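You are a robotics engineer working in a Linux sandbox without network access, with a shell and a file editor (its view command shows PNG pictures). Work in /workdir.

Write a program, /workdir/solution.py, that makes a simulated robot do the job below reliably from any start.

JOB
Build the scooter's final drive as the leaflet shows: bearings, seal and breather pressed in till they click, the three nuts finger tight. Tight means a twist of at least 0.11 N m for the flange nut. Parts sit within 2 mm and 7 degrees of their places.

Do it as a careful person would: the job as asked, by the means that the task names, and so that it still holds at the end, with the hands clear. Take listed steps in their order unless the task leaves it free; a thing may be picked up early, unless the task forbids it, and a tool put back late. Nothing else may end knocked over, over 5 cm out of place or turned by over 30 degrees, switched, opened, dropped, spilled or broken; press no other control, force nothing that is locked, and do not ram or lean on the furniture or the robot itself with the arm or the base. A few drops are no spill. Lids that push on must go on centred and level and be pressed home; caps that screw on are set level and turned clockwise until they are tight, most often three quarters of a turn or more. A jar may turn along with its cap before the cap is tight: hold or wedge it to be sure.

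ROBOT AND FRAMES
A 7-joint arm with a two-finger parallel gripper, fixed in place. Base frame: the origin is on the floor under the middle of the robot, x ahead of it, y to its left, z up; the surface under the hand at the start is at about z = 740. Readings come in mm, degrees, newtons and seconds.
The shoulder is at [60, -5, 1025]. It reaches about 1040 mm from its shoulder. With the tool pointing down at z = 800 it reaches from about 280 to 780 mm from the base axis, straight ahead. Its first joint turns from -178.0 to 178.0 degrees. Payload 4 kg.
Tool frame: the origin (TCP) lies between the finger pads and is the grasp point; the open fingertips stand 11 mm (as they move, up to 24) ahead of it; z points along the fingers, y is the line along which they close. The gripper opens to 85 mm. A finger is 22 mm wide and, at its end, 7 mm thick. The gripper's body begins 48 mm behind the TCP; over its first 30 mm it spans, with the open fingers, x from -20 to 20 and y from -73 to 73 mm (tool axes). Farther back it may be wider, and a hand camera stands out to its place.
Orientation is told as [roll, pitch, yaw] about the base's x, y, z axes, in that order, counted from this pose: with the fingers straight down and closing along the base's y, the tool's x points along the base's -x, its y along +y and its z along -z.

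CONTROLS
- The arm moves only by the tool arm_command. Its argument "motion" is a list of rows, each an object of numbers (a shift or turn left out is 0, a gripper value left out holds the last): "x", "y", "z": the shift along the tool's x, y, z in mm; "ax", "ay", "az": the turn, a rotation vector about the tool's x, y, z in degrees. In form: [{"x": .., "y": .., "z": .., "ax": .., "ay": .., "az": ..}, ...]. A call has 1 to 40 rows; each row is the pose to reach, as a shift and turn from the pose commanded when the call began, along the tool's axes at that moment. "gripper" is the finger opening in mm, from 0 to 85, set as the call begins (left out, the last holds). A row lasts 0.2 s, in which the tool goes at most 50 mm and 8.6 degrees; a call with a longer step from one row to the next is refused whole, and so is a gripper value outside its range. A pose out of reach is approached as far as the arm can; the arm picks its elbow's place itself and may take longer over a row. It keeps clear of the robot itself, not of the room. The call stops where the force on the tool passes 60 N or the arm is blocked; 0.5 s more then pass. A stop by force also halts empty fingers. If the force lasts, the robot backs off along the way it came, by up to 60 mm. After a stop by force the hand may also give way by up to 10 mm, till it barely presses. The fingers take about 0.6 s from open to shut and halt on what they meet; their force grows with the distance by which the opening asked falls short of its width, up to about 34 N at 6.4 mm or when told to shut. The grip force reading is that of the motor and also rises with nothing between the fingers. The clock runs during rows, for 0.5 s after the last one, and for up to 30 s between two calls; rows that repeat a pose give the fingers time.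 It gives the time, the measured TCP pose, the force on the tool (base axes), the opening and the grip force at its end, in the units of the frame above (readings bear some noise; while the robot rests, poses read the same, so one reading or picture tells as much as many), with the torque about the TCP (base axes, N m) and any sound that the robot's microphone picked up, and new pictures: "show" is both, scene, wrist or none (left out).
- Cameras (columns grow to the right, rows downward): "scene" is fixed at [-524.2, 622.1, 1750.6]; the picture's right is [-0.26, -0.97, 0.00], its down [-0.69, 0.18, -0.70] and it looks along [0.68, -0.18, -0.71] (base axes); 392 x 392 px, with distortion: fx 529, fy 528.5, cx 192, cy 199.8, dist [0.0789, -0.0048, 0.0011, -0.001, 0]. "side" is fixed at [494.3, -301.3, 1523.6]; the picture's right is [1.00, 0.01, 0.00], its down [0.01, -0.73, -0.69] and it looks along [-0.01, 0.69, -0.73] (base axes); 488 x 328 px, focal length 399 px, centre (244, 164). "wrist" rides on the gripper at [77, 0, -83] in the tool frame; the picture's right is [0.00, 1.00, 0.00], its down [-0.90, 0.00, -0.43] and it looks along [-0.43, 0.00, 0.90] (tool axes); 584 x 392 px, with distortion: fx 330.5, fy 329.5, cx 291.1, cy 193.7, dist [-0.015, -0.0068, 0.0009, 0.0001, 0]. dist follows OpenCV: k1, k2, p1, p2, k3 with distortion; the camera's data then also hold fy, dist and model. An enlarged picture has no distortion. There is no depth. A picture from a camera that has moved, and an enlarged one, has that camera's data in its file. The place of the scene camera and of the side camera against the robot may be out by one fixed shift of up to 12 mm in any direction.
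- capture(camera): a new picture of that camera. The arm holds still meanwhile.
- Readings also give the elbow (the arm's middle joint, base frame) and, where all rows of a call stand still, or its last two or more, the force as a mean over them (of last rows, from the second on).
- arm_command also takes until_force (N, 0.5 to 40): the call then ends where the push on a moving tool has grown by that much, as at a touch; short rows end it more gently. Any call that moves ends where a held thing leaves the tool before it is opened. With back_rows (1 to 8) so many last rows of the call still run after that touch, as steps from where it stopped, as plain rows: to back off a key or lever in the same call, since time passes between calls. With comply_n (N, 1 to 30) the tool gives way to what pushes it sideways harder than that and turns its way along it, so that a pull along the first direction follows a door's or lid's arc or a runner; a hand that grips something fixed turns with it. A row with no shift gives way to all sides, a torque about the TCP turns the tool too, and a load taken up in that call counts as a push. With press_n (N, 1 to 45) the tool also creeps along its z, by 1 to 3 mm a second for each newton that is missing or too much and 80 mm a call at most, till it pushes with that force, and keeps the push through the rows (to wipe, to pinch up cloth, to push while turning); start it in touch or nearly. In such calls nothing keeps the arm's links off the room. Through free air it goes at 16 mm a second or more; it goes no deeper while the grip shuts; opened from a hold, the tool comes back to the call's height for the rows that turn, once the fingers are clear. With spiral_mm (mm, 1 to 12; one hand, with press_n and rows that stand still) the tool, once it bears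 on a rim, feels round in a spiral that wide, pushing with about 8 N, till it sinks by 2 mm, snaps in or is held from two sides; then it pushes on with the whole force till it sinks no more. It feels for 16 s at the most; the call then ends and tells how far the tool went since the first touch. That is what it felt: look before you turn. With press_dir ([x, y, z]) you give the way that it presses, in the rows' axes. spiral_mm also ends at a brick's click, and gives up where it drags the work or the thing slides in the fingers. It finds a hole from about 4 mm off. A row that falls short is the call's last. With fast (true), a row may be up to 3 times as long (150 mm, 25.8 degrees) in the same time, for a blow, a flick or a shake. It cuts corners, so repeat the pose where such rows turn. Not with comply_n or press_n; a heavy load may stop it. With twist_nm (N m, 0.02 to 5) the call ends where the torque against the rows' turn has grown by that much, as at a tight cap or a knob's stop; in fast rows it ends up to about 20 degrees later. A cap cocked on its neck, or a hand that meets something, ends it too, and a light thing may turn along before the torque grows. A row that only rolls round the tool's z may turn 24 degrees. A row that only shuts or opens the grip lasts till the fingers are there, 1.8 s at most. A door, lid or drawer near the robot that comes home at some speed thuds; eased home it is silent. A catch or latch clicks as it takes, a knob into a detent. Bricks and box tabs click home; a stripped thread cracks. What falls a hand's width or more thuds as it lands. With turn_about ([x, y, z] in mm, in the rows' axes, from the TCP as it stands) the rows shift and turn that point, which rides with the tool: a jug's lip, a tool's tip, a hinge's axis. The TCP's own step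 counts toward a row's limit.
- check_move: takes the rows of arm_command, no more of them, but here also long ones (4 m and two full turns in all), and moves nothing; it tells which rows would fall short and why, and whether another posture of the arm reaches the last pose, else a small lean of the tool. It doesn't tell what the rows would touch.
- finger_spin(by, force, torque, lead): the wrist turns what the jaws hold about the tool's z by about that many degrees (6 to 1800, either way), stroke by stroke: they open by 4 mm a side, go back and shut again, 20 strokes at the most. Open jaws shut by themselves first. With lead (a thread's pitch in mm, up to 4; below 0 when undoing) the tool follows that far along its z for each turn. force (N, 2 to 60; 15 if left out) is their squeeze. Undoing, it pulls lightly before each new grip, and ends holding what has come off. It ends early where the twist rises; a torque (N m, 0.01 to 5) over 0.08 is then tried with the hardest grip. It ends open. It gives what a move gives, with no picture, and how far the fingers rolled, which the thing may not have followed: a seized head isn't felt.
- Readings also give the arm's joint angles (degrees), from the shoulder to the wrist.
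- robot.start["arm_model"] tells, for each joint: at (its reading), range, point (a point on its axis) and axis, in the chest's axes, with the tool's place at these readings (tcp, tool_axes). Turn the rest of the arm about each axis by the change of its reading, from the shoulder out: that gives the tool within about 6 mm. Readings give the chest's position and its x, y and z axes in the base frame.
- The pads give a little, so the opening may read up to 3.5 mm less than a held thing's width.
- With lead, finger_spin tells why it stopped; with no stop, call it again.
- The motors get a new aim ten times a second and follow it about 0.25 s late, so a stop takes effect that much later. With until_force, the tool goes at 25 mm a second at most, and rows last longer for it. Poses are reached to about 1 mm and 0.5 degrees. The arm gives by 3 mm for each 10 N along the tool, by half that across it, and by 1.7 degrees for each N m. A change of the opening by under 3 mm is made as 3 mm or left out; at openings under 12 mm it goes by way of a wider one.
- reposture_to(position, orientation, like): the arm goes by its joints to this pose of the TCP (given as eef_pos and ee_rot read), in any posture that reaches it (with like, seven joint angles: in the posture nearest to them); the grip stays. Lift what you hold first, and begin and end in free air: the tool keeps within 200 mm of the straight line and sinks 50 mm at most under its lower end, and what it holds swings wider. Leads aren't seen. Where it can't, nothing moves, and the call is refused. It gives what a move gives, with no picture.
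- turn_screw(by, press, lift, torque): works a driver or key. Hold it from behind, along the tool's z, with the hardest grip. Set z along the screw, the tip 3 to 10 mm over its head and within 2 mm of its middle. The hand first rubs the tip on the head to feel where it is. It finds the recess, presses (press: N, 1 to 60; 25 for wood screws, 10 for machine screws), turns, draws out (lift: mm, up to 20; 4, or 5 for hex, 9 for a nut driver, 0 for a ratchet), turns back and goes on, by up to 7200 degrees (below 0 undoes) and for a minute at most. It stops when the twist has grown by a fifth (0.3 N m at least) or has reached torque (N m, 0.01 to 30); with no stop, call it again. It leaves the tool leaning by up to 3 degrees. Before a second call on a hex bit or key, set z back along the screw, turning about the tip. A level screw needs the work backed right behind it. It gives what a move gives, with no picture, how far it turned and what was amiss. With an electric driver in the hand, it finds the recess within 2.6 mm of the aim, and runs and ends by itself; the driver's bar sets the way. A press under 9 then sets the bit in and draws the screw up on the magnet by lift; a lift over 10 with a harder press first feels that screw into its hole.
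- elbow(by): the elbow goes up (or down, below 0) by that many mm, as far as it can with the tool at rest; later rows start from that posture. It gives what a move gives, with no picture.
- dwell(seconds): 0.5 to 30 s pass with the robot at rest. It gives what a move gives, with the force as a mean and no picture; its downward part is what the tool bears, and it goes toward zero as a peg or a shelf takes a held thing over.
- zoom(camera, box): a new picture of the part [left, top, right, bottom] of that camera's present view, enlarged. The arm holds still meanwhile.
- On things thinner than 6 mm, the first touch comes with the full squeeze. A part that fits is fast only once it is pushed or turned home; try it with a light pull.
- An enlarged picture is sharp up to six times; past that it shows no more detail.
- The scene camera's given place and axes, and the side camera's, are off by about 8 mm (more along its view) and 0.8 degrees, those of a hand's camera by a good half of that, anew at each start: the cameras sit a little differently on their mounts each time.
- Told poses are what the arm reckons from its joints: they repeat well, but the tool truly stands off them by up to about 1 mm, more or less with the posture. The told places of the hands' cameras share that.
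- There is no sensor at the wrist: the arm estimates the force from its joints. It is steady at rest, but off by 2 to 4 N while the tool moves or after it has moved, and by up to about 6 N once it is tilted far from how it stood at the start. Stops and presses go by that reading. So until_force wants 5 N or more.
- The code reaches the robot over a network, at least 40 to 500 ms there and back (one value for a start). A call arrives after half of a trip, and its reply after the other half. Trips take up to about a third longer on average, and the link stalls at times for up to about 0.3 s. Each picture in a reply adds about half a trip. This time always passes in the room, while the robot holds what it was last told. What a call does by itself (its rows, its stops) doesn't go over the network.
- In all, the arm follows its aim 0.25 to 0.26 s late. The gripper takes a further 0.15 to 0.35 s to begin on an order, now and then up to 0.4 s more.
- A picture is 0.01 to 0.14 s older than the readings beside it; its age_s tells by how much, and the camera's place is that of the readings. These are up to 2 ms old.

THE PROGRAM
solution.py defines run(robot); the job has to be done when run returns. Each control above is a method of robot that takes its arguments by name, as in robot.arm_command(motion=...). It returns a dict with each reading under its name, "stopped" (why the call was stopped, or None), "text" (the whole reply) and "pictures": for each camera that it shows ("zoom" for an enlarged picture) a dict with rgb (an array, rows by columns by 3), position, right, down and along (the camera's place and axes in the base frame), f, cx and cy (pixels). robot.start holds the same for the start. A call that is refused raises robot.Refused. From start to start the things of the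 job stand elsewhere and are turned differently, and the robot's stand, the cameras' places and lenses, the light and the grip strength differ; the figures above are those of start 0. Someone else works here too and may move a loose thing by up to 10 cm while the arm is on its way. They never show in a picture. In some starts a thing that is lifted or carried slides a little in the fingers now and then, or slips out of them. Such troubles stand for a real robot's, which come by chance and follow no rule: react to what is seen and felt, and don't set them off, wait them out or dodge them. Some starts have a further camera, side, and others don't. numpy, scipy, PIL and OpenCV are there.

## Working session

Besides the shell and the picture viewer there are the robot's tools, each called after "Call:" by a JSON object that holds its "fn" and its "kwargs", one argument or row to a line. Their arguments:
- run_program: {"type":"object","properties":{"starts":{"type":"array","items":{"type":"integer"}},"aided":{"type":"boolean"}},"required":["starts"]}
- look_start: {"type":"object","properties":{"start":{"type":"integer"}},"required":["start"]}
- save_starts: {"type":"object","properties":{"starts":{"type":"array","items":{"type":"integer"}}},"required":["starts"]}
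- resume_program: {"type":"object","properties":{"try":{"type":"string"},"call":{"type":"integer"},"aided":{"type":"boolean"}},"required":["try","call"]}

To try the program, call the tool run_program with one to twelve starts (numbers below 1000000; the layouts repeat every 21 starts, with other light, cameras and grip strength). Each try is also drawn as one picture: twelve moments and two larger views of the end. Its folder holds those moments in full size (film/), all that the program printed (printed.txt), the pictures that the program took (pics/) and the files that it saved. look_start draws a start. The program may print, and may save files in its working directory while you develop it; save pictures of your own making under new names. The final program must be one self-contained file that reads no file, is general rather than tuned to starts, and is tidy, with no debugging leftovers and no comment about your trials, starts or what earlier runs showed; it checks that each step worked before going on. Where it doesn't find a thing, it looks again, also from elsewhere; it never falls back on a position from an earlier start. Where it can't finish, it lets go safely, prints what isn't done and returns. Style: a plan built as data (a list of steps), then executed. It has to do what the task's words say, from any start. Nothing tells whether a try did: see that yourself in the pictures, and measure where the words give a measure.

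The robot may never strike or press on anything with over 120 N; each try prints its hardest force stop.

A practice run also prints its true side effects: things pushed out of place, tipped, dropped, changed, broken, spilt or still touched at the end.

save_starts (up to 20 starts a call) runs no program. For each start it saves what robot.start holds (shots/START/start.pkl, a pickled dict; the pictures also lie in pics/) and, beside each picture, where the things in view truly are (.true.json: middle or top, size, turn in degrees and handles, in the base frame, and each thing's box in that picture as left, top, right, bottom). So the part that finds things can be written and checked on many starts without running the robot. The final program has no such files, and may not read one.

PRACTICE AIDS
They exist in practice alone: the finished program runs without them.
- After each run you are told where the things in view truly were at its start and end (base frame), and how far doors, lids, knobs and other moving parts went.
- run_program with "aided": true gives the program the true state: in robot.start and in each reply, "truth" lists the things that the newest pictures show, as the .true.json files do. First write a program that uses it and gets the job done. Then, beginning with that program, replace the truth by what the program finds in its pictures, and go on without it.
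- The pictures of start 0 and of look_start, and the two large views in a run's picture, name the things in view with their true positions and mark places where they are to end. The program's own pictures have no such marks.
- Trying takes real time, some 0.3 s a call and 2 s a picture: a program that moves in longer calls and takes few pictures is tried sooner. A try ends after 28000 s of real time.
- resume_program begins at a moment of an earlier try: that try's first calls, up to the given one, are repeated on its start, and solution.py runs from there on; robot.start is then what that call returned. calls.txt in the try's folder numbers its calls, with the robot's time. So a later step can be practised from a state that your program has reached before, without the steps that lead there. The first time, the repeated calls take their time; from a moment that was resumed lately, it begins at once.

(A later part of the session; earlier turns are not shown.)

Call:
{"fn": "run_program", "kwargs": {
  "starts": [55,56,57,58,59,60,61,62,63,64]
}}

```text
start 55: the program ran to its end; ended at 1216 s after 543 calls; force stops 0; side effects: none; picture: runs/027_start55/film.png
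truly, at the start (base frame, mm): gear case on its stand middle [461.0, 414.0, 783.0], turned -54.0 degrees; dark countershaft middle [563.0, 256.0, 770.0], turned -44.0 degrees; long output shaft middle [614.0, 207.0, 785.0], turned -44.0 degrees; golden input shaft middle [664.0, 158.0, 770.0], turned -44.0 degrees; large final gear middle [502.0, 173.0, 754.0], turned -44.0 degrees; smaller counter gear middle [564.0, 41.0, 752.0], turned -2.0 degrees; bronze collar middle [833.0, 305.0, 744.0], turned 41.0 degrees; countershaft washer middle [714.0, 110.0, 752.0], turned -44.0 degrees; case dowel middle [667.0, 61.0, 755.0], turned -44.0 degrees; case dowel middle [626.0, 18.0, 755.0], turned -44.0 degrees; green case gasket middle [144.0, 532.0, 752.0], turned -43.0 degrees; gear case cover middle [244.0, 640.0, 774.0], turned -43.0 degrees; ball bearing middle [611.0, 332.0, 749.0], turned 6.0 degrees; ball bearing middle [661.0, 256.0, 749.0], turned -44.0 degrees; ball bearing middle [711.0, 207.0, 749.0], turned -44.0 degrees; flange nut middle [170.0, 761.0, 750.0], turned -43.0 degrees
truly, at the end (base frame, mm): gear case on its stand middle [462.0, 414.0, 783.0], turned -54.0 degrees; dark countershaft middle [460.0, 416.0, 783.0], turned -25.0 degrees; long output shaft middle [486.0, 380.0, 798.0], turned -21.0 degrees; golden input shaft middle [437.0, 448.0, 783.0], turned 22.0 degrees; large final gear middle [486.0, 380.0, 781.0], turned -24.0 degrees; smaller counter gear middle [460.0, 416.0, 790.0], turned 87.0 degrees; bronze collar middle [486.0, 380.0, 795.0], turned 64.0 degrees; countershaft washer middle [460.0, 416.0, 799.0], turned -67.0 degrees; case dowel middle [478.0, 455.0, 768.0], turned -143.0 degrees; green case gasket middle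 [462.0, 413.0, 769.0], turned -54.0 degrees; gear case cover middle [462.0, 414.0, 799.0], turned -54.0 degrees; ball bearing middle [437.0, 448.0, 763.0], turned 66.0 degrees; ball bearing middle [460.0, 416.0, 763.0], turned -87.0 degrees; ball bearing middle [486.0, 380.0, 763.0], turned -28.0 degrees; flange nut middle [418.0, 474.0, 817.0], turned -126.0 degrees; flange nut middle [532.0, 386.0, 817.0], turned -122.0 degrees
17 the seal isn't in its place

start 56: the program ran to its end; ended at 1166 s after 484 calls; force stops 0; side effects: none; picture: runs/027_start56/film.png
truly, at the start (base frame, mm): gear case on its stand middle [399.0, 444.0, 783.0], turned -41.0 degrees; dark countershaft middle [499.0, 265.0, 770.0], turned -45.0 degrees; long output shaft middle [548.0, 216.0, 785.0], turned -45.0 degrees; golden input shaft middle [598.0, 166.0, 770.0], turned -45.0 degrees; large final gear middle [436.0, 184.0, 754.0], turned -45.0 degrees; smaller counter gear middle [517.0, 144.0, 752.0], turned 55.0 degrees; bronze collar middle [573.0, 379.0, 744.0], turned -5.0 degrees; countershaft washer middle [647.0, 117.0, 752.0], turned -45.0 degrees; case dowel middle [599.0, 69.0, 755.0], turned -45.0 degrees; case dowel middle [556.0, 26.0, 755.0], turned -45.0 degrees; green case gasket middle [72.0, 514.0, 752.0], turned -40.0 degrees; gear case cover middle [168.0, 626.0, 774.0], turned -40.0 degrees; ball bearing middle [698.0, 281.0, 745.0], turned -125.0 degrees; ball bearing middle [596.0, 264.0, 749.0], turned -45.0 degrees; ball bearing middle [665.0, 214.0, 749.0], turned -140.0 degrees; flange nut middle [89.0, 743.0, 750.0], turned -40.0 degrees
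truly, at the end (base frame, mm): gear case on its stand middle [399.0, 444.0, 783.0], turned -41.0 degrees; dark countershaft middle [398.0, 445.0, 783.0], turned -27.0 degrees; long output shaft middle [431.0, 416.0, 798.0], turned -26.0 degrees; golden input shaft middle [367.0, 472.0, 783.0], turned 33.0 degrees; large final gear middle [431.0, 416.0, 781.0], turned -18.0 degrees; smaller counter gear middle [398.0, 446.0, 790.0], turned 138.0 degrees; bronze collar middle [430.0, 416.0, 795.0], turned -1.0 degrees; countershaft washer middle [398.0, 445.0, 799.0], turned 35.0 degrees; case dowel middle [406.0, 487.0, 768.0], turned -132.0 degrees; green case gasket middle [399.0, 443.0, 769.0], turned -42.0 degrees; gear case cover middle [400.0, 443.0, 799.0], turned -41.0 degrees; ball bearing middle [430.0, 416.0, 763.0], turned -95.0 degrees; ball bearing middle [367.0, 472.0, 763.0], turned 25.0 degrees; ball bearing middle [397.0, 445.0, 763.0], turned -171.0 degrees; flange nut middle [343.0, 493.0, 817.0], turned -114.0 degrees; flange nut middle [474.0, 432.0, 817.0], turned -113.0 degrees
0 the bearing is no longer where it was

start 57: the program ran to its end; ended at 1023 s after 477 calls; force stops 0; side effects: none; picture: runs/027_start57/film.png
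truly, at the start (base frame, mm): gear case on its stand middle [448.0, 471.0, 783.0], turned -33.0 degrees; dark countershaft middle [534.0, 301.0, 770.0], turned -45.0 degrees; long output shaft middle [583.0, 251.0, 785.0], turned -45.0 degrees; golden input shaft middle [470.0, 111.0, 769.0], turned 34.0 degrees; large final gear middle [471.0, 219.0, 754.0], turned -45.0 degrees; smaller counter gear middle [556.0, 116.0, 752.0], turned 46.0 degrees; bronze collar middle [768.0, 363.0, 744.0], turned 79.0 degrees; countershaft washer middle [682.0, 152.0, 752.0], turned -45.0 degrees; case dowel middle [634.0, 104.0, 755.0], turned -45.0 degrees; case dowel middle [592.0, 62.0, 755.0], turned -45.0 degrees; green case gasket middle [105.0, 552.0, 752.0], turned -50.0 degrees; gear case cover middle [217.0, 647.0, 774.0], turned -50.0 degrees; ball bearing middle [669.0, 354.0, 745.0], turned 59.0 degrees; ball bearing middle [613.0, 295.0, 749.0], turned 125.0 degrees; ball bearing middle [680.0, 234.0, 749.0], turned 50.0 degrees; flange nut middle [158.0, 775.0, 750.0], turned -50.0 degrees
truly, at the end (base frame, mm): gear case on its stand middle [448.0, 471.0, 783.0], turned -32.0 degrees; dark countershaft middle [446.0, 472.0, 783.0], turned -17.0 degrees; long output shaft middle [483.0, 449.0, 798.0], turned -32.0 degrees; golden input shaft middle [413.0, 494.0, 783.0], turned 28.0 degrees; large final gear middle [484.0, 449.0, 781.0], turned -21.0 degrees; smaller counter gear middle [446.0, 472.0, 790.0], turned 51.0 degrees; case dowel middle [448.0, 515.0, 768.0], turned -152.0 degrees; green case gasket middle [449.0, 471.0, 769.0], turned -33.0 degrees; gear case cover middle [448.0, 471.0, 799.0], turned -32.0 degrees; ball bearing middle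 [483.0, 448.0, 763.0], turned 83.0 degrees; ball bearing middle [412.0, 494.0, 763.0], turned 92.0 degrees; ball bearing middle [446.0, 472.0, 763.0], turned 148.0 degrees; flange nut middle [385.0, 511.0, 817.0], turned -97.0 degrees; flange nut middle [524.0, 471.0, 817.0], turned -126.0 degrees; flange nut middle [480.0, 402.0, 817.0], turned -146.0 degrees; oil seal middle [483.0, 449.0, 816.0], turned -129.0 degrees

start 58: the program ran to its end; ended at 800 s after 446 calls; force stops 0; side effects: none; picture: runs/027_start58/film.png
truly, at the start (base frame, mm): gear case on its stand middle [464.0, 427.0, 783.0], turned -48.0 degrees; dark countershaft middle [569.0, 265.0, 770.0], turned -45.0 degrees; long output shaft middle [619.0, 216.0, 785.0], turned -45.0 degrees; golden input shaft middle [579.0, 23.0, 769.0], turned -122.0 degrees; large final gear middle [506.0, 184.0, 754.0], turned -45.0 degrees; smaller counter gear middle [622.0, 96.0, 752.0], turned 43.0 degrees; bronze collar middle [750.0, 301.0, 744.0], turned 81.0 degrees; countershaft washer middle [718.0, 117.0, 752.0], turned -45.0 degrees; case dowel middle [670.0, 69.0, 755.0], turned -45.0 degrees; case dowel middle [627.0, 26.0, 755.0], turned -45.0 degrees; green case gasket middle [153.0, 528.0, 752.0], turned -41.0 degrees; gear case cover middle [248.0, 639.0, 774.0], turned -41.0 degrees; ball bearing middle [617.0, 313.0, 749.0], turned -45.0 degrees; ball bearing middle [532.0, 78.0, 749.0], turned -112.0 degrees; ball bearing middle [716.0, 214.0, 749.0], turned -45.0 degrees; flange nut middle [170.0, 757.0, 750.0], turned -41.0 degrees
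truly, at the end (base frame, mm): gear case on its stand middle [464.0, 427.0, 783.0], turned -48.0 degrees; dark countershaft middle [462.0, 428.0, 783.0], turned -34.0 degrees; long output shaft middle [492.0, 395.0, 798.0], turned -18.0 degrees; golden input shaft middle [436.0, 458.0, 783.0], turned -34.0 degrees; large final gear middle [492.0, 395.0, 781.0], turned -14.0 degrees; smaller counter gear middle [463.0, 428.0, 790.0], turned 132.0 degrees; bronze collar middle [491.0, 395.0, 795.0], turned 97.0 degrees; countershaft washer middle [462.0, 428.0, 799.0], turned 28.0 degrees; case dowel middle [476.0, 469.0, 768.0], turned -153.0 degrees; case dowel middle [438.0, 391.0, 768.0], turned -3.0 degrees; green case gasket middle [464.0, 426.0, 769.0], turned -49.0 degrees; gear case cover middle [224.0, 569.0, 779.0], turned -22.0 degrees; ball bearing middle [462.0, 428.0, 763.0], turned -91.0 degrees; ball bearing middle [436.0, 458.0, 763.0], turned -27.0 degrees; ball bearing middle [492.0, 395.0, 763.0], turned -25.0 degrees; flange nut middle [170.0, 757.0, 750.0], turned -41.0 degrees
0 the part slipped out of the fingers
13 the part slipped out of the fingers
13 the cover is no longer where it was
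13 the cover is no longer where it was
13 the cover is no longer where it was
13 the cover is no longer where it was
13 the cover is no longer where it was
13 the cover is no longer where it was
13 the cover is no longer where it was
13 the cover is no longer where it was
13 the cover is no longer where it was
13 the cover is no longer where it was
13 the cover is no longer where it was
Stopped because the cover is no longer where it was. Not done: cover, first nut, second nut, third nut, seal, breather.

start 59: the program ran to its end; ended at 456 s after 238 calls; force stops 0; side effects: none; picture: runs/027_start59/film.png
truly, at the start (base frame, mm): gear case on its stand middle [592.0, 26.0, 783.0], turned -80.0 degrees; dark countershaft middle [540.0, -165.0, 770.0], turned -90.0 degrees; long output shaft middle [540.0, -235.0, 785.0], turned -90.0 degrees; golden input shaft middle [552.0, -320.0, 769.0], turned -43.0 degrees; large final gear middle [438.0, -178.0, 754.0], turned -90.0 degrees; smaller counter gear middle [407.0, -284.0, 752.0], turned 163.0 degrees; bronze collar middle [663.0, -327.0, 744.0], turned 53.0 degrees; countershaft washer middle [540.0, -375.0, 752.0], turned -90.0 degrees; case dowel middle [472.0, -375.0, 755.0], turned -90.0 degrees; case dowel middle [412.0, -375.0, 755.0], turned -90.0 degrees; green case gasket middle [416.0, 313.0, 752.0], turned -91.0 degrees; gear case cover middle [563.0, 310.0, 774.0], turned -91.0 degrees; ball bearing middle [629.0, -144.0, 749.0], turned 32.0 degrees; ball bearing middle [608.0, -235.0, 749.0], turned -90.0 degrees; ball bearing middle [608.0, -305.0, 749.0], turned -90.0 degrees; flange nut middle [604.0, 445.0, 750.0], turned -91.0 degrees
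truly, at the end (base frame, mm): gear case on its stand middle [592.0, 26.0, 783.0], turned -80.0 degrees; dark countershaft middle [592.0, 29.0, 783.0], turned -66.0 degrees; long output shaft middle [600.0, -15.0, 798.0], turned -62.0 degrees; golden input shaft middle [551.0, -320.0, 770.0], turned -45.0 degrees; large final gear middle [600.0, -15.0, 781.0], turned -68.0 degrees; smaller counter gear middle [407.0, -284.0, 752.0], turned 163.0 degrees; bronze collar middle [663.0, -327.0, 744.0], turned 53.0 degrees; countershaft washer middle [540.0, -375.0, 752.0], turned -90.0 degrees; case dowel middle [472.0, -375.0, 755.0], turned -90.0 degrees; case dowel middle [412.0, -375.0, 755.0], turned -90.0 degrees; green case gasket middle [416.0, 313.0, 752.0], turned -91.0 degrees; gear case cover middle [563.0, 310.0, 774.0], turned -91.0 degrees; ball bearing middle [584.0, 68.0, 763.0], turned 50.0 degrees; ball bearing middle [591.0, 28.0, 763.0], turned -116.0 degrees; ball bearing middle [599.0, -15.0, 763.0], turned -73.0 degrees; flange nut middle [604.0, 445.0, 750.0], turned -91.0 degrees
2 the part slipped out of the fingers
6 the fingers met something on their way down to the collar
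6 the fingers met something on their way down to the collar
6 the fingers met something on their way down to the collar
6 the fingers met something on their way down to the collar
6 the fingers met something on their way down to the collar
6 the fingers met something on their way down to the collar
6 the fingers met something on their way down to the collar
6 the fingers met something on their way down to the collar
6 the fingers met something on their way down to the collar
6 the fingers met something on their way down to the collar
6 the fingers met something on their way down to the collar
6 the fingers met something on their way down to the collar
Stopped because the fingers met something on their way down to the collar. Not done: collar, input shaft, small gear, washer, first dowel, second dowel, gasket, cover, first nut, second nut, third nut, seal, breather.

start 60: the program ran to its end; ended at 1101 s after 483 calls; force stops 0; side effects: none; picture: runs/027_start60/film.png
truly, at the start (base frame, mm): gear case on its stand middle [549.0, 367.0, 783.0], turned -31.0 degrees; dark countershaft middle [640.0, 194.0, 770.0], turned -45.0 degrees; long output shaft middle [689.0, 145.0, 785.0], turned -45.0 degrees; golden input shaft middle [722.0, 64.0, 769.0], turned -139.0 degrees; large final gear middle [577.0, 113.0, 754.0], turned -45.0 degrees; smaller counter gear middle [629.0, 4.0, 752.0], turned -91.0 degrees; bronze collar middle [830.0, 74.0, 748.0], turned -87.0 degrees; countershaft washer middle [788.0, 46.0, 752.0], turned -45.0 degrees; green case gasket middle [194.0, 444.0, 752.0], turned -49.0 degrees; gear case cover middle [334.0, 703.0, 770.0], turned 128.0 degrees; ball bearing middle [744.0, 274.0, 745.0],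 turned 49.0 degrees; ball bearing middle [738.0, 193.0, 749.0], turned -45.0 degrees; ball bearing middle [787.0, 144.0, 749.0], turned -45.0 degrees; flange nut middle [244.0, 668.0, 750.0], turned -49.0 degrees; flange nut middle [202.0, 632.0, 750.0], turned -49.0 degrees; flange nut middle [161.0, 596.0, 750.0], turned -49.0 degrees
truly, at the end (base frame, mm): gear case on its stand middle [549.0, 367.0, 783.0], turned -31.0 degrees; dark countershaft middle [547.0, 368.0, 783.0], turned -15.0 degrees; long output shaft middle [585.0, 345.0, 798.0], turned -31.0 degrees; golden input shaft middle [512.0, 388.0, 783.0], turned -135.0 degrees; large final gear middle [584.0, 345.0, 781.0], turned -19.0 degrees; smaller counter gear middle [547.0, 368.0, 790.0], turned -82.0 degrees; bronze collar middle [584.0, 346.0, 795.0], turned -58.0 degrees; countershaft washer middle [547.0, 368.0, 799.0], turned -16.0 degrees; green case gasket middle [549.0, 366.0, 769.0], turned -30.0 degrees; gear case cover middle [549.0, 366.0, 799.0], turned -31.0 degrees; ball bearing middle [547.0, 368.0, 763.0], turned 11.0 degrees; ball bearing middle [513.0, 388.0, 763.0], turned -63.0 degrees; ball bearing middle [585.0, 345.0, 763.0], turned -12.0 degrees; flange nut middle [485.0, 404.0, 817.0], turned -145.0 degrees; flange nut middle [625.0, 369.0, 817.0], turned -161.0 degrees; flange nut middle [583.0, 299.0, 817.0], turned -144.0 degrees

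start 61: the program ran to its end; ended at 1095 s after 491 calls; force stops 0; side effects: none; picture: runs/027_start61/film.png
truly, at the start (base frame, mm): gear case on its stand middle [373.0, 425.0, 783.0], turned 31.0 degrees; dark countershaft middle [479.0, 256.0, 770.0], turned -42.0 degrees; long output shaft middle [531.0, 209.0, 785.0], turned -42.0 degrees; golden input shaft middle [582.0, 162.0, 770.0], turned -42.0 degrees; large final gear middle [420.0, 172.0, 754.0], turned -42.0 degrees; smaller counter gear middle [497.0, 102.0, 752.0], turned -42.0 degrees; bronze collar middle [741.0, 294.0, 744.0], turned 5.0 degrees; countershaft washer middle [634.0, 114.0, 752.0], turned -42.0 degrees; case dowel middle [588.0, 64.0, 755.0], turned -42.0 degrees; green case gasket middle [72.0, 499.0, 752.0], turned -41.0 degrees; gear case cover middle [200.0, 586.0, 774.0], turned 139.0 degrees; ball bearing middle [524.0, 306.0, 749.0], turned -42.0 degrees; ball bearing middle [576.0, 259.0, 749.0], turned -42.0 degrees; ball bearing middle [628.0, 212.0, 749.0], turned -42.0 degrees; flange nut middle [89.0, 728.0, 750.0], turned -41.0 degrees; flange nut middle [54.0, 687.0, 750.0], turned -41.0 degrees
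truly, at the end (base frame, mm): gear case on its stand middle [374.0, 425.0, 783.0], turned 31.0 degrees; dark countershaft middle [372.0, 424.0, 783.0], turned -14.0 degrees; long output shaft middle [410.0, 447.0, 798.0], turned -28.0 degrees; golden input shaft middle [337.0, 404.0, 783.0], turned 2.0 degrees; large final gear middle [410.0, 447.0, 781.0], turned 30.0 degrees; smaller counter gear middle [372.0, 424.0, 790.0], turned -2.0 degrees; green case gasket middle [374.0, 426.0, 769.0], turned 31.0 degrees; gear case cover middle [374.0, 426.0, 799.0], turned 31.0 degrees; ball bearing middle [337.0, 404.0, 763.0], turned -20.0 degrees; ball bearing middle [372.0, 424.0, 763.0], turned 3.0 degrees; ball bearing middle [410.0, 447.0, 763.0], turned 47.0 degrees; flange nut middle [408.0, 493.0, 817.0], turned -95.0 degrees; flange nut middle [310.0, 387.0, 817.0], turned -95.0 degrees; flange nut middle [449.0, 423.0, 817.0], turned -128.0 degrees; oil seal middle [410.0, 447.0, 816.0], turned -84.0 degrees; red breather cap middle [343.0, 407.0, 819.0], turned -100.0 degrees
14 the nut is no longer where it was
15 the arm fell short of a pose
15 the arm fell short of a pose

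start 62: the program ran to its end; ended at 1086 s after 481 calls; force stops 0; side effects: none; picture: runs/027_start62/film.png
truly, at the start (base frame, mm): gear case on its stand middle [504.0, 449.0, 783.0], turned -52.0 degrees; dark countershaft middle [605.0, 301.0, 770.0], turned -45.0 degrees; long output shaft middle [654.0, 251.0, 785.0], turned -45.0 degrees; golden input shaft middle [711.0, 223.0, 769.0], turned -138.0 degrees; large final gear middle [542.0, 219.0, 754.0], turned -45.0 degrees; smaller counter gear middle [652.0, 153.0, 752.0], turned -14.0 degrees; bronze collar middle [754.0, 325.0, 744.0], turned 43.0 degrees; countershaft washer middle [753.0, 152.0, 752.0], turned -45.0 degrees; case dowel middle [705.0, 104.0, 755.0], turned -45.0 degrees; green case gasket middle [186.0, 542.0, 752.0], turned -41.0 degrees; gear case cover middle [283.0, 652.0, 774.0], turned -41.0 degrees; ball bearing middle [652.0, 359.0, 749.0], turned 132.0 degrees; ball bearing middle [702.0, 299.0, 749.0], turned -45.0 degrees; ball bearing middle [752.0, 250.0, 749.0], turned -45.0 degrees; flange nut middle [207.0, 771.0, 750.0], turned -41.0 degrees; flange nut middle [170.0, 730.0, 750.0], turned -41.0 degrees
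truly, at the end (base frame, mm): gear case on its stand middle [504.0, 449.0, 783.0], turned -52.0 degrees; dark countershaft middle [503.0, 450.0, 783.0], turned -23.0 degrees; long output shaft middle [530.0, 416.0, 798.0], turned -38.0 degrees; golden input shaft middle [479.0, 482.0, 783.0], turned -68.0 degrees; large final gear middle [530.0, 416.0, 781.0], turned -35.0 degrees; smaller counter gear middle [503.0, 451.0, 790.0], turned 63.0 degrees; bronze collar middle [530.0, 416.0, 795.0], turned 52.0 degrees; countershaft washer middle [503.0, 450.0, 799.0], turned 23.0 degrees; case dowel middle [476.0, 415.0, 768.0], turned -7.0 degrees; green case gasket middle [505.0, 448.0, 769.0], turned -52.0 degrees; gear case cover middle [505.0, 448.0, 799.0], turned -52.0 degrees; ball bearing middle [479.0, 482.0, 763.0], turned -167.0 degrees; ball bearing middle [503.0, 450.0, 763.0], turned 17.0 degrees; ball bearing middle [530.0, 416.0, 763.0], turned -32.0 degrees; flange nut middle [459.0, 508.0, 817.0], turned -118.0 degrees; flange nut middle [576.0, 423.0, 817.0], turned -118.0 degrees

start 63: the program ran to its end; ended at 1084 s after 471 calls; force stops 0; side effects: none; picture: runs/027_start63/film.png
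truly, at the start (base frame, mm): gear case on its stand middle [498.0, 455.0, 783.0], turned -42.0 degrees; dark countershaft middle [605.0, 301.0, 770.0], turned -45.0 degrees; long output shaft middle [654.0, 251.0, 785.0], turned -45.0 degrees; golden input shaft middle [668.0, 210.0, 769.0], turned -150.0 degrees; large final gear middle [542.0, 219.0, 754.0], turned -45.0 degrees; smaller counter gear middle [587.0, 100.0, 752.0], turned 132.0 degrees; bronze collar middle [801.0, 238.0, 748.0], turned -134.0 degrees; countershaft washer middle [753.0, 152.0, 752.0], turned -45.0 degrees; case dowel middle [705.0, 104.0, 755.0], turned -45.0 degrees; case dowel middle [663.0, 62.0, 755.0], turned -45.0 degrees; green case gasket middle [177.0, 551.0, 752.0], turned -52.0 degrees; gear case cover middle [293.0, 641.0, 774.0], turned -52.0 degrees; ball bearing middle [653.0, 349.0, 749.0], turned -45.0 degrees; ball bearing middle [681.0, 301.0, 749.0], turned 168.0 degrees; ball bearing middle [752.0, 250.0, 749.0], turned -45.0 degrees; flange nut middle [239.0, 772.0, 750.0], turned -52.0 degrees
truly, at the end (base frame, mm): gear case on its stand middle [498.0, 455.0, 783.0], turned -42.0 degrees; dark countershaft middle [497.0, 456.0, 783.0], turned -27.0 degrees; long output shaft middle [530.0, 427.0, 798.0], turned -25.0 degrees; golden input shaft middle [467.0, 483.0, 783.0], turned -73.0 degrees; large final gear middle [530.0, 427.0, 781.0], turned -41.0 degrees; smaller counter gear middle [497.0, 456.0, 790.0], turned -151.0 degrees; bronze collar middle [529.0, 427.0, 795.0], turned -100.0 degrees; countershaft washer middle [497.0, 457.0, 799.0], turned -56.0 degrees; case dowel middle [505.0, 499.0, 768.0], turned -162.0 degrees; green case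 gasket middle [499.0, 455.0, 769.0], turned -42.0 degrees; gear case cover middle [499.0, 454.0, 799.0], turned -42.0 degrees; ball bearing middle [467.0, 483.0, 763.0], turned 30.0 degrees; ball bearing middle [497.0, 457.0, 763.0], turned -124.0 degrees; ball bearing middle [529.0, 427.0, 763.0], turned -23.0 degrees; flange nut middle [443.0, 505.0, 817.0], turned -108.0 degrees; flange nut middle [573.0, 443.0, 817.0], turned -107.0 degrees

start 64: the program ran to its end; ended at 993 s after 475 calls; force stops 0; side effects: none; picture: runs/027_start64/film.png
truly, at the start (base frame, mm): gear case on its stand middle [393.0, -414.0, 783.0], turned -136.0 degrees; dark countershaft middle [208.0, -528.0, 770.0], turned -131.0 degrees; long output shaft middle [162.0, -581.0, 785.0], turned -131.0 degrees; golden input shaft middle [117.0, -634.0, 770.0], turned -131.0 degrees; large final gear middle [122.0, -472.0, 754.0], turned -131.0 degrees; smaller counter gear middle [37.0, -519.0, 752.0], turned -85.0 degrees; bronze collar middle [303.0, -634.0, 744.0], turned 129.0 degrees; countershaft washer middle [71.0, -688.0, 752.0], turned -131.0 degrees; case dowel middle [19.0, -643.0, 755.0], turned -131.0 degrees; green case gasket middle [473.0, -122.0, 752.0], turned -131.0 degrees; gear case cover middle [583.0, -219.0, 774.0], turned -131.0 degrees; ball bearing middle [220.0, -779.0, 745.0], turned 78.0 degrees; ball bearing middle [226.0, -600.0, 749.0], turned 157.0 degrees; ball bearing middle [168.0, -679.0, 749.0], turned -131.0 degrees; flange nut middle [702.0, -142.0, 750.0], turned -131.0 degrees; flange nut middle [661.0, -106.0, 750.0], turned -131.0 degrees
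truly, at the end (base frame, mm): gear case on its stand middle [393.0, -414.0, 783.0], turned -136.0 degrees; dark countershaft middle [395.0, -413.0, 783.0], turned -105.0 degrees; long output shaft middle [363.0, -443.0, 798.0], turned -116.0 degrees; golden input shaft middle [423.0, -385.0, 783.0], turned -136.0 degrees; large final gear middle [363.0, -443.0, 781.0], turned -108.0 degrees; smaller counter gear middle [395.0, -413.0, 790.0], turned -91.0 degrees; bronze collar middle [363.0, -443.0, 795.0], turned 144.0 degrees; countershaft washer middle [395.0, -413.0, 799.0], turned -132.0 degrees; case dowel middle [436.0, -423.0, 768.0], turned 137.0 degrees; green case gasket middle [392.0, -415.0, 769.0], turned -135.0 degrees; gear case cover middle [393.0, -414.0, 799.0], turned -135.0 degrees; ball bearing middle [363.0, -443.0, 763.0], turned 123.0 degrees; ball bearing middle [423.0, -385.0, 763.0], turned 128.0 degrees; ball bearing middle [394.0, -413.0, 763.0], turned -22.0 degrees; flange nut middle [446.0, -362.0, 817.0], turned 170.0 degrees; flange nut middle [376.0, -488.0, 817.0], turned 160.0 degrees
```

```bash
cd /workdir; cat dev/ev.py; cat dev/show.py; grep -n "=== step 6" runs/027_start59/trace.txt; awk '/=== step 6/{f=1} f' runs/027_start59/trace.txt | cut -c1-260 | head -70
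```

```text
"""ev.py run_dir pattern before after : trace lines round events"""
import sys,re
L=open(sys.argv[1]+'/trace.txt').read().split('\n');b,a=int(sys.argv[3]),int(sys.argv[4]);last=-1
def short(l):
    l=re.sub(r"^(\d+) \d+s ",r"\1 ",l);l=l.replace("'until_force'","uf").replace("'gripper'","g").replace("; the commanded pose is now the measured one","").replace("stopped in row","STOP")
    l=re.sub(r" t [\d.]+ "," ",l);l=re.sub(r"(\d+\.\d)\d+",r"\1",l);return re.sub(r" +"," ",l)[:200]
for i,l in enumerate(L):
    if re.search(sys.argv[2],l):
        if max(i-b,last+1)>last+1: print('...')
        for k in range(max(i-b,last+1),min(i+a+1,len(L))):
            last=k
            if 'zoom pic' in L[k]: continue
            same=lambda j:0<=j<len(L) and L[j].startswith('   fit') and L[j].split(']')[0]==L[k].split(']')[0]
            if same(k-1) and (same(k+1) or same(k-2)): continue
            print(short(L[k]))
"""show.py run_dir 'pic indices' cols [width] [crop]: pictures with the last fits drawn"""
from tools import *
from lib import *
def load(d):
    D=pickle.load(open(d+'/log.pkl','rb'))
    for p in D['pics']: p['rgb']=cv2.imdecode(p['rgb'],1)
    return D
def view(D,i):
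    p=D['pics'][i];return View(p,p['opening'],p['correction'])
if __name__=='__main__':
    D=load(sys.argv[1]);n=len(D['pics']);idx=[i%n for i in eval(sys.argv[2]) if i<n];ims=[]
    for i in idx:
        v=view(D,i);last={}
        for e in D['log']:
            if i==e['views'][-1]: last[e['kind']]=e
        im=v.image.astype(np.uint8).copy()
        for k,e in last.items():
            v.solids=e['solids']
            for u,w in v.project(v.outline(SHAPES[k],e['pose'])[0]): cv2.circle(im,(int(round(u*16)),int(round(w*16))),12,(255,0,255) if k!='case' else (0,255,0),-1,cv2.LINE_AA,4)
        ims.append(im)
    mont(ims,int(sys.argv[3]),'pics/t.png',int(sys.argv[4]) if len(sys.argv)>4 else None,idx)
282:=== step 6 collar from call 165
=== step 6 collar from call 165
166 525s arm 14 {} t 351.8 [604.5, -340.6, 874.7] [0.0, -0.2, 148.0] F [0.5, -0.2, -0.2] w 28.8 0.0 e 1270  
167 zoom pic 62
   fit collar [62] [ 663.73 -326.67  745.5 ] d [-0.34 -0.23 -0.  ] yaw 0.1 tilt 0.0 q 0.94
   fit collar [62] [ 663.75 -325.55  741.3 ] d [ 0.18 -0.1   0.  ] yaw 0.1 tilt 0.0 q 0.96
168 528s arm 6 {'gripper': 31.0} t 354.3 [665.1, -326.4, 787.8] [-0.1, 0.0, 149.9] F [-0.2, -0.2, -0.7] w 32.0 0.1 e 1190  
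169 zoom pic 63
   fit collar [63] [ 663.52 -325.79  741.3 ] d [-0.23 -0.24  0.  ] yaw 0.2 tilt 0.0 q 0.97
   fit collar [62, 63] [ 665.93 -327.09  745.5 ] d [ 0.02  0.17 -0.  ] yaw 0.1 tilt 0.0 q 0.93
   fit collar [62, 63] [ 663.66 -325.63  741.3 ] d [0.14 0.16 0.  ] yaw 0.2 tilt 0.0 q 0.96
   fit collar [63] [ 663.53 -325.79  741.3 ] d [-0.14 -0.16  0.  ] yaw 0.2 tilt 0.0 q 0.97
170 531s arm 3 {'until_force': 7} t 356.7 [664.1, -325.7, 774.4] [-0.1, 0.0, 150.4] F [0.2, 0.5, 1.3] w 32.0 0.1 e 1185  stopped in row 3: FORCE
# TROUBLE the fingers met something on their way down to the collar
171 533s arm 4 {} t 358.3 [663.7, -326.4, 876.7] [-0.1, 0.2, 150.4] F [1.3, 0.1, 0.5] w 32.0 0.0 e 1219  
172 534s arm 3 {} t 359.6 [601.9, -341.4, 874.8] [-0.2, 0.1, 147.9] F [1.5, -1.3, 0.2] w 32.0 0.1 e 1273  
173 zoom pic 64
   fit collar [64] [ 663.74 -327.01  745.5 ] d [-0.29 -0.23 -0.  ] yaw 0.1 tilt 0.0 q 0.93
   fit collar [64] [ 663.83 -325.9   741.3 ] d [-0.2  -0.11  0.  ] yaw 0.0 tilt 0.0 q 0.96
174 537s arm 14 {'gripper': 31.0} t 363.8 [665.0, -326.2, 787.8] [0.1, -0.2, -135.2] F [0.0, -0.5, 0.1] w 32.0 0.1 e 1190  
175 zoom pic 65
   fit collar [65] [ 663.92 -325.72  741.3 ] d [ 0.09 -0.32  0.  ] yaw -0.1 tilt 0.0 q 0.90
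   fit collar [64, 65] [ 666.06 -324.11  745.5 ] d [ 0.09 -0.3   0.  ] yaw -0.1 tilt 0.0 q 0.79
   fit collar [64, 65] [ 663.87 -325.83  741.3 ] d [-0.05 -0.11 -0.  ] yaw -0.1 tilt 0.0 q 0.90
   fit collar [65] [ 663.91 -325.73  741.3 ] d [0.05 0.11 0.  ] yaw -0.1 tilt 0.0 q 0.90
176 540s arm 3 {'until_force': 7} t 366.2 [664.3, -325.7, 774.6] [0.0, -0.2, -135.2] F [0.7, 0.2, 2.9] w 32.0 0.1 e 1184  stopped in row 3: FORCE
# TROUBLE the fingers met something on their way down to the collar
177 542s arm 4 {} t 367.8 [664.2, -326.0, 876.1] [0.2, -0.1, -135.2] F [0.8, -0.9, -0.2] w 32.0 0.1 e 1218  
178 543s arm 11 {} t 370.8 [603.6, -340.5, 875.0] [0.1, 0.1, 147.8] F [1.4, -0.3, 0.0] w 32.0 0.0 e 1272  
179 zoom pic 66
   fit collar [66] [ 663.52 -326.88  745.5 ] d [-0.39 -0.15 -0.  ] yaw -0.1 tilt 0.0 q 0.93
   fit collar [66] [ 663.59 -325.79  741.3 ] d [-0.32 -0.06  0.  ] yaw -0.1 tilt 0.0 q 0.96
180 546s arm 6 {'gripper': 31.0} t 373.4 [664.2, -325.6, 787.3] [0.0, 0.1, 150.0] F [0.5, -0.7, 0.2] w 32.0 0.0 e 1191  
181 zoom pic 67
   fit collar [67] [ 663.35 -325.71  741.3 ] d [0.26 0.08 0.  ] yaw 0.1 tilt 0.0 q 0.97
   fit collar [66, 67] [ 665.47 -327.28  745.5 ] d [-0.24 -0.14  0.  ] yaw 0.1 tilt 0.0 q 0.89
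   fit collar [66, 67] [ 663.49 -325.76  741.3 ] d [ 0.15 -0.06  0.  ] yaw 0.1 tilt 0.0 q 0.97
   fit collar [67] [ 663.35 -325.7   741.3 ] d [-0.14  0.06  0.  ] yaw 0.1 tilt 0.0 q 0.97
182 550s arm 3 {'until_force': 7} t 375.9 [664.5, -325.7, 774.0] [0.0, 0.1, 149.9] F [0.2, 0.1, 2.2] w 32.0 0.0 e 1185  stopped in row 3: FORCE
# TROUBLE the fingers met something on their way down to the collar
183 551s arm 4 {} t 377.4 [664.4, -326.0, 877.1] [0.0, 0.2, 150.0] F [1.4, -1.1, 0.6] w 32.0 0.1 e 1219  
184 552s arm 3 {} t 378.8 [602.1, -341.3, 875.5] [0.0, 0.1, 147.8] F [1.2, -1.2, 0.2] w 32.0 0.1 e 1273  
185 zoom pic 68
   fit collar [68] [ 663.61 -326.79  745.5 ] d [-0.24 -0.08 -0.  ] yaw -0.0 tilt 0.0 q 0.94
   fit collar [68] [ 663.68 -325.69  741.3 ] d [-0.17  0.01  0.  ] yaw -0.0 tilt 0.0 q 0.96
186 554s arm 6 {'gripper': 31.0} t 381.4 [663.9, -325.3, 787.3] [-0.1, 0.1, 150.2] F [1.0, -0.9, 0.3] w 32.0 0.1 e 1191  
187 zoom pic 69
   fit collar [69] [ 663.29 -325.83  741.3 ] d [ 0.11 -0.14  0.  ] yaw 0.1 tilt 0.0 q 0.97
   fit collar [68, 69] [ 665.34 -327.44  745.5 ] d [-0.3  -0.18 -0.  ] yaw 0.1 tilt 0.0 q 0.88
   fit collar [68, 69] [ 663.61 -325.72  741.3 ] d [0.32 0.11 0.  ] yaw 0.1 tilt 0.0 q 0.95
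   fit collar [69] [ 663.3  -325.84  741.3 ] d [-0.31 -0.11  0.  ] yaw 0.1 tilt 0.0 q 0.97
188 558s arm 3 {'until_force': 7} t 383.8 [664.2, -325.5, 774.3] [0.0, 0.1, 150.2] F [-0.3, 0.3, 1.9] w 32.0 0.0 e 1185  stopped in row 3: FORCE
# TROUBLE the fingers met something on their way down to the collar
189 559s arm 4 {} t 385.6 [665.0, -325.5, 876.2] [-0.1, 0.2, 150.2] F [1.2, -1.4, -0.1] w 32.0 0.0 e 1218  
190 560s arm 3 {} t 386.9 [602.2, -340.8, 875.4] [0.0, 0.1, 147.9] F [0.6, -1.2, -0.2] w 32.0 0.0 e 1274  
191 zoom pic 70
   fit collar [70] [ 663.63 -326.92  745.5 ] d [-0.16 -0.09 -0.  ] yaw 0.0 tilt 0.0 q 0.93
   fit collar [70] [ 663.71 -325.82  741.3 ] d [-0.09  0.01  0.  ] yaw 0.1 tilt 0.0 q 0.96
192 563s arm 6 {'gripper': 31.0} t 389.5 [664.6, -326.0, 787.6] [-0.1, 0.1, 150.2] F [0.7, -0.8, 0.2] w 32.0 0.1 e 1191  
193 zoom pic 71
   fit collar [71] [ 663.45 -325.88  741.3 ] d [ 0.25 -0.06  0.  ] yaw 0.1 tilt 0.0 q 0.97
   fit collar [70, 71] [ 665.88 -327.16  745.5 ] d [ 0.04  0.18 -0.  ] yaw 0.2 tilt 0.0 q 0.92
   fit collar [70, 71] [ 663.61 -325.85  741.3 ] d [0.15 0.04 0.  ] yaw 0.2 tilt 0.0 q 0.96
   fit collar [71] [ 663.46 -325.88  741.3 ] d [-0.15 -0.04  0.  ] yaw 0.2 tilt 0.0 q 0.97
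194 566s arm 3 {'until_force': 7} t 391.9 [664.4, -326.0, 774.5] [0.0, 0.0, 150.2] F [0.1, -0.5, 2.1] w 32.0 0.0 e 1185  stopped in row 3: FORCE
# TROUBLE the fingers met something on their way down to the collar
195 567s arm 4 {} t 393.5 [664.1, -326.0, 876.6] [-0.1, 0.2, 150.3] F [1.4, -0.6, 0.2] w 32.0 0.1 e 1220  
196 568s arm 3 {} t 394.9 [603.3, -340.6, 874.8] [0.0, 0.1, 147.8] F [1.3, -1.4, -0.1] w 32.0 0.1 e 1272  
197 zoom pic 72
   fit collar [72] [ 663.23 -326.9   745.5 ] d [-0.22 -0.01 -0.  ] yaw -0.0 tilt 0.0 q 0.92
   fit collar [72] [ 663.3  -325.83  741.3 ] d [-0.16  0.06  0.  ] yaw 0.2 tilt 0.0 q 0.95
```

View /workdir/runs/027_start59/film.png

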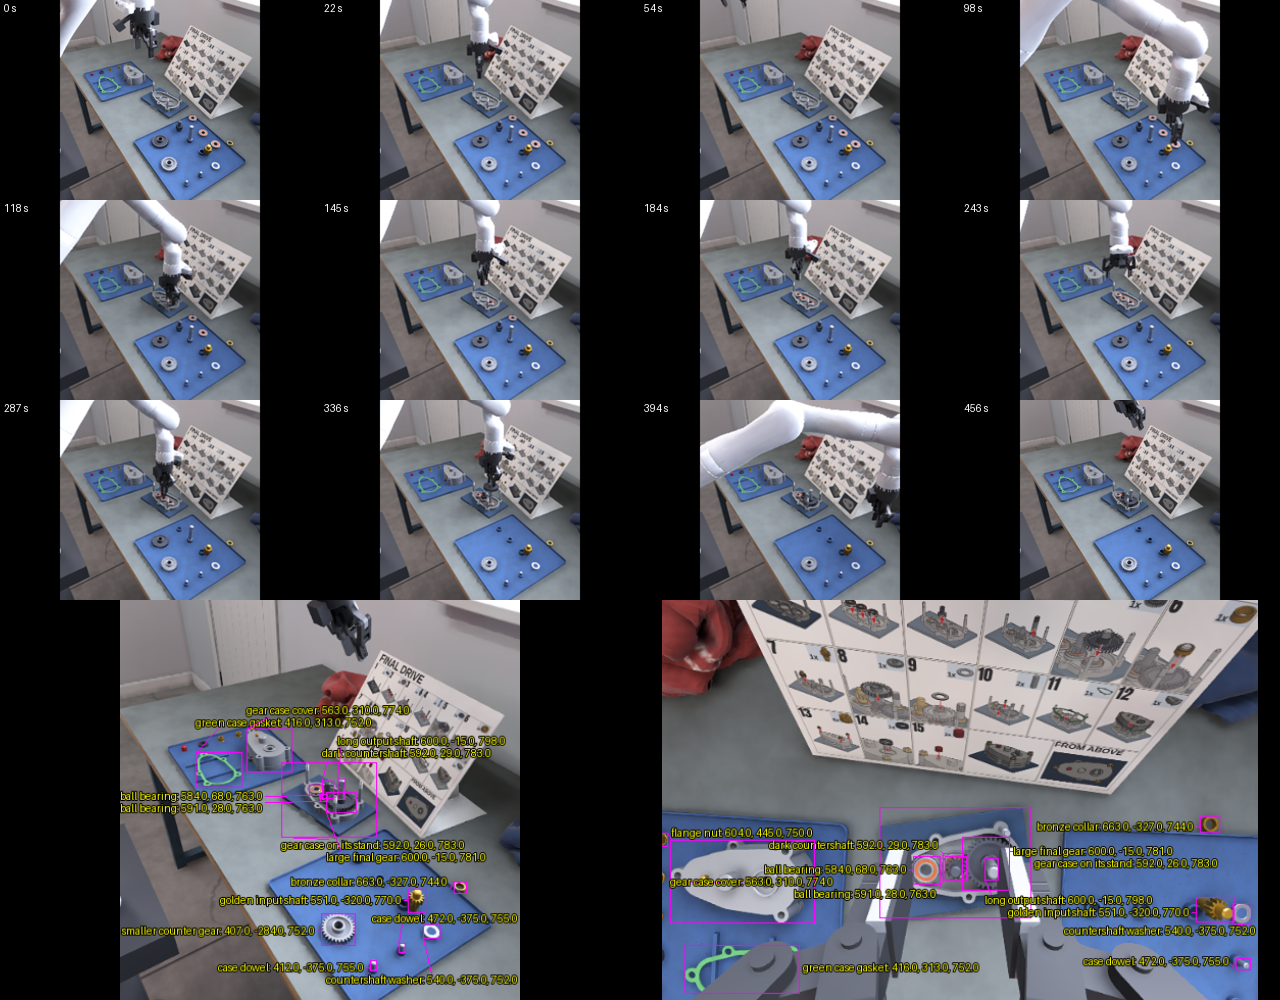

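```bash
cd /workdir; awk '/=== step 6/{f=1} f' runs/027_start59/trace.txt | grep "until_force" | cut -c1-160; PYTHONPATH=dev python3 dev/show.py runs/027_start59 "[62,63,65,67,69,85]" 3 500
```

```text
170 531s arm 3 {'until_force': 7} t 356.7 [664.1, -325.7, 774.4] [-0.1, 0.0, 150.4] F [0.2, 0.5, 1.3] w 32.0 0.1 e 1185  stopped in row 3: FORCE
176 540s arm 3 {'until_force': 7} t 366.2 [664.3, -325.7, 774.6] [0.0, -0.2, -135.2] F [0.7, 0.2, 2.9] w 32.0 0.1 e 1184  stopped in row 3: FORCE
182 550s arm 3 {'until_force': 7} t 375.9 [664.5, -325.7, 774.0] [0.0, 0.1, 149.9] F [0.2, 0.1, 2.2] w 32.0 0.0 e 1185  stopped in row 3: FORCE
188 558s arm 3 {'until_force': 7} t 383.8 [664.2, -325.5, 774.3] [0.0, 0.1, 150.2] F [-0.3, 0.3, 1.9] w 32.0 0.0 e 1185  stopped in row 3: FORCE
194 566s arm 3 {'until_force': 7} t 391.9 [664.4, -326.0, 774.5] [0.0, 0.0, 150.2] F [0.1, -0.5, 2.1] w 32.0 0.0 e 1185  stopped in row 3: FORCE
200 574s arm 3 {'until_force': 7} t 399.9 [663.9, -325.9, 774.2] [0.1, 0.0, 150.1] F [0.3, 0.4, 1.9] w 32.0 0.1 e 1186  stopped in row 3: FORCE
206 582s arm 3 {'until_force': 7} t 408.1 [664.1, -325.8, 774.1] [0.0, -0.3, 150.5] F [-0.8, -0.6, 0.8] w 32.0 0.0 e 1183  stopped in row 3: FORCE
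212 590s arm 3 {'until_force': 7} t 416.0 [663.2, -325.6, 774.4] [-0.1, 0.1, 150.5] F [-0.9, 0.5, 2.2] w 32.0 0.0 e 1187  stopped in row 3: FORCE
218 599s arm 3 {'until_force': 7} t 424.1 [664.4, -326.6, 774.5] [0.0, 0.0, 150.9] F [0.1, 0.3, 1.8] w 32.0 0.0 e 1185  stopped in row 3: FORCE
224 608s arm 3 {'until_force': 7} t 432.2 [665.0, -325.6, 773.9] [0.0, 0.1, 150.6] F [-0.2, -0.6, 1.0] w 32.0 0.0 e 1185  stopped in row 3: FORCE
230 617s arm 3 {'until_force': 7} t 440.2 [663.9, -325.5, 774.2] [0.0, 0.1, 151.0] F [-0.1, -0.5, 1.7] w 32.0 0.0 e 1187  stopped in row 3: FORCE
236 625s arm 3 {'until_force': 7} t 449.8 [663.6, -326.3, 774.2] [0.0, 0.0, 151.0] F [0.5, -0.3, 1.3] w 32.0 0.1 e 1185  stopped in row 3: FORCETraceback (most recent call last):
  File "/workdir/dev/show.py", line 2, in <module>
    from tools import *
  File "/workdir/dev/tools.py", line 2, in <module>
    import numpy as np,cv2
ModuleNotFoundError: No module named 'cv2'
```

View /workdir/pics/t.png

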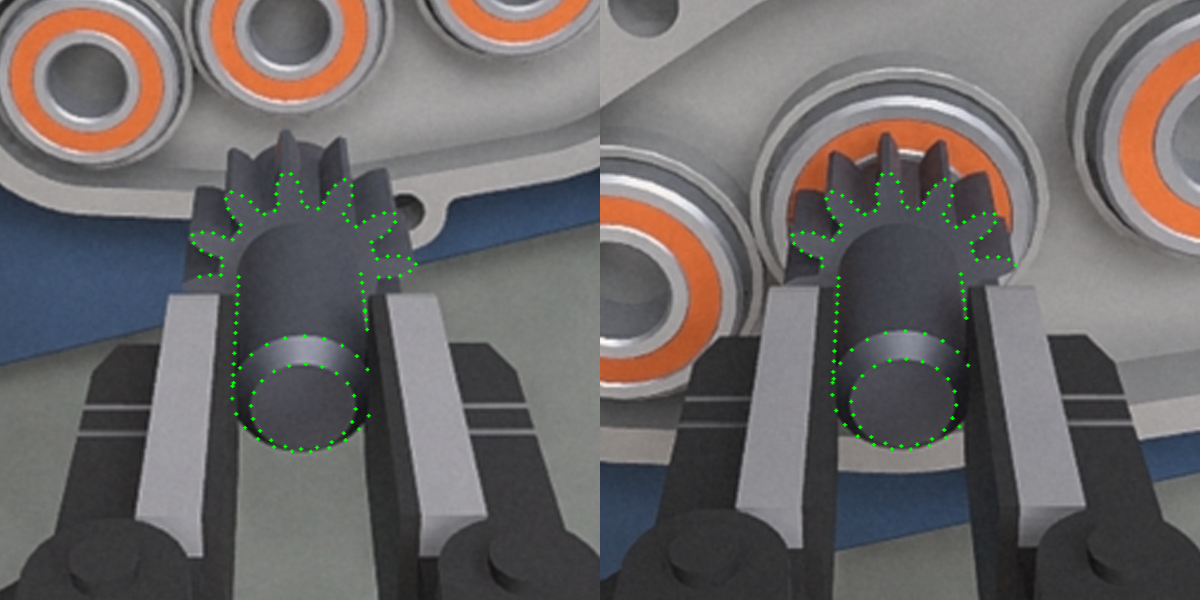

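```bash
cd /workdir; python3 dev/show.py runs/027_start59 "[62,63,65,67,69,85]" 3 500
```

```text
(no output)
```

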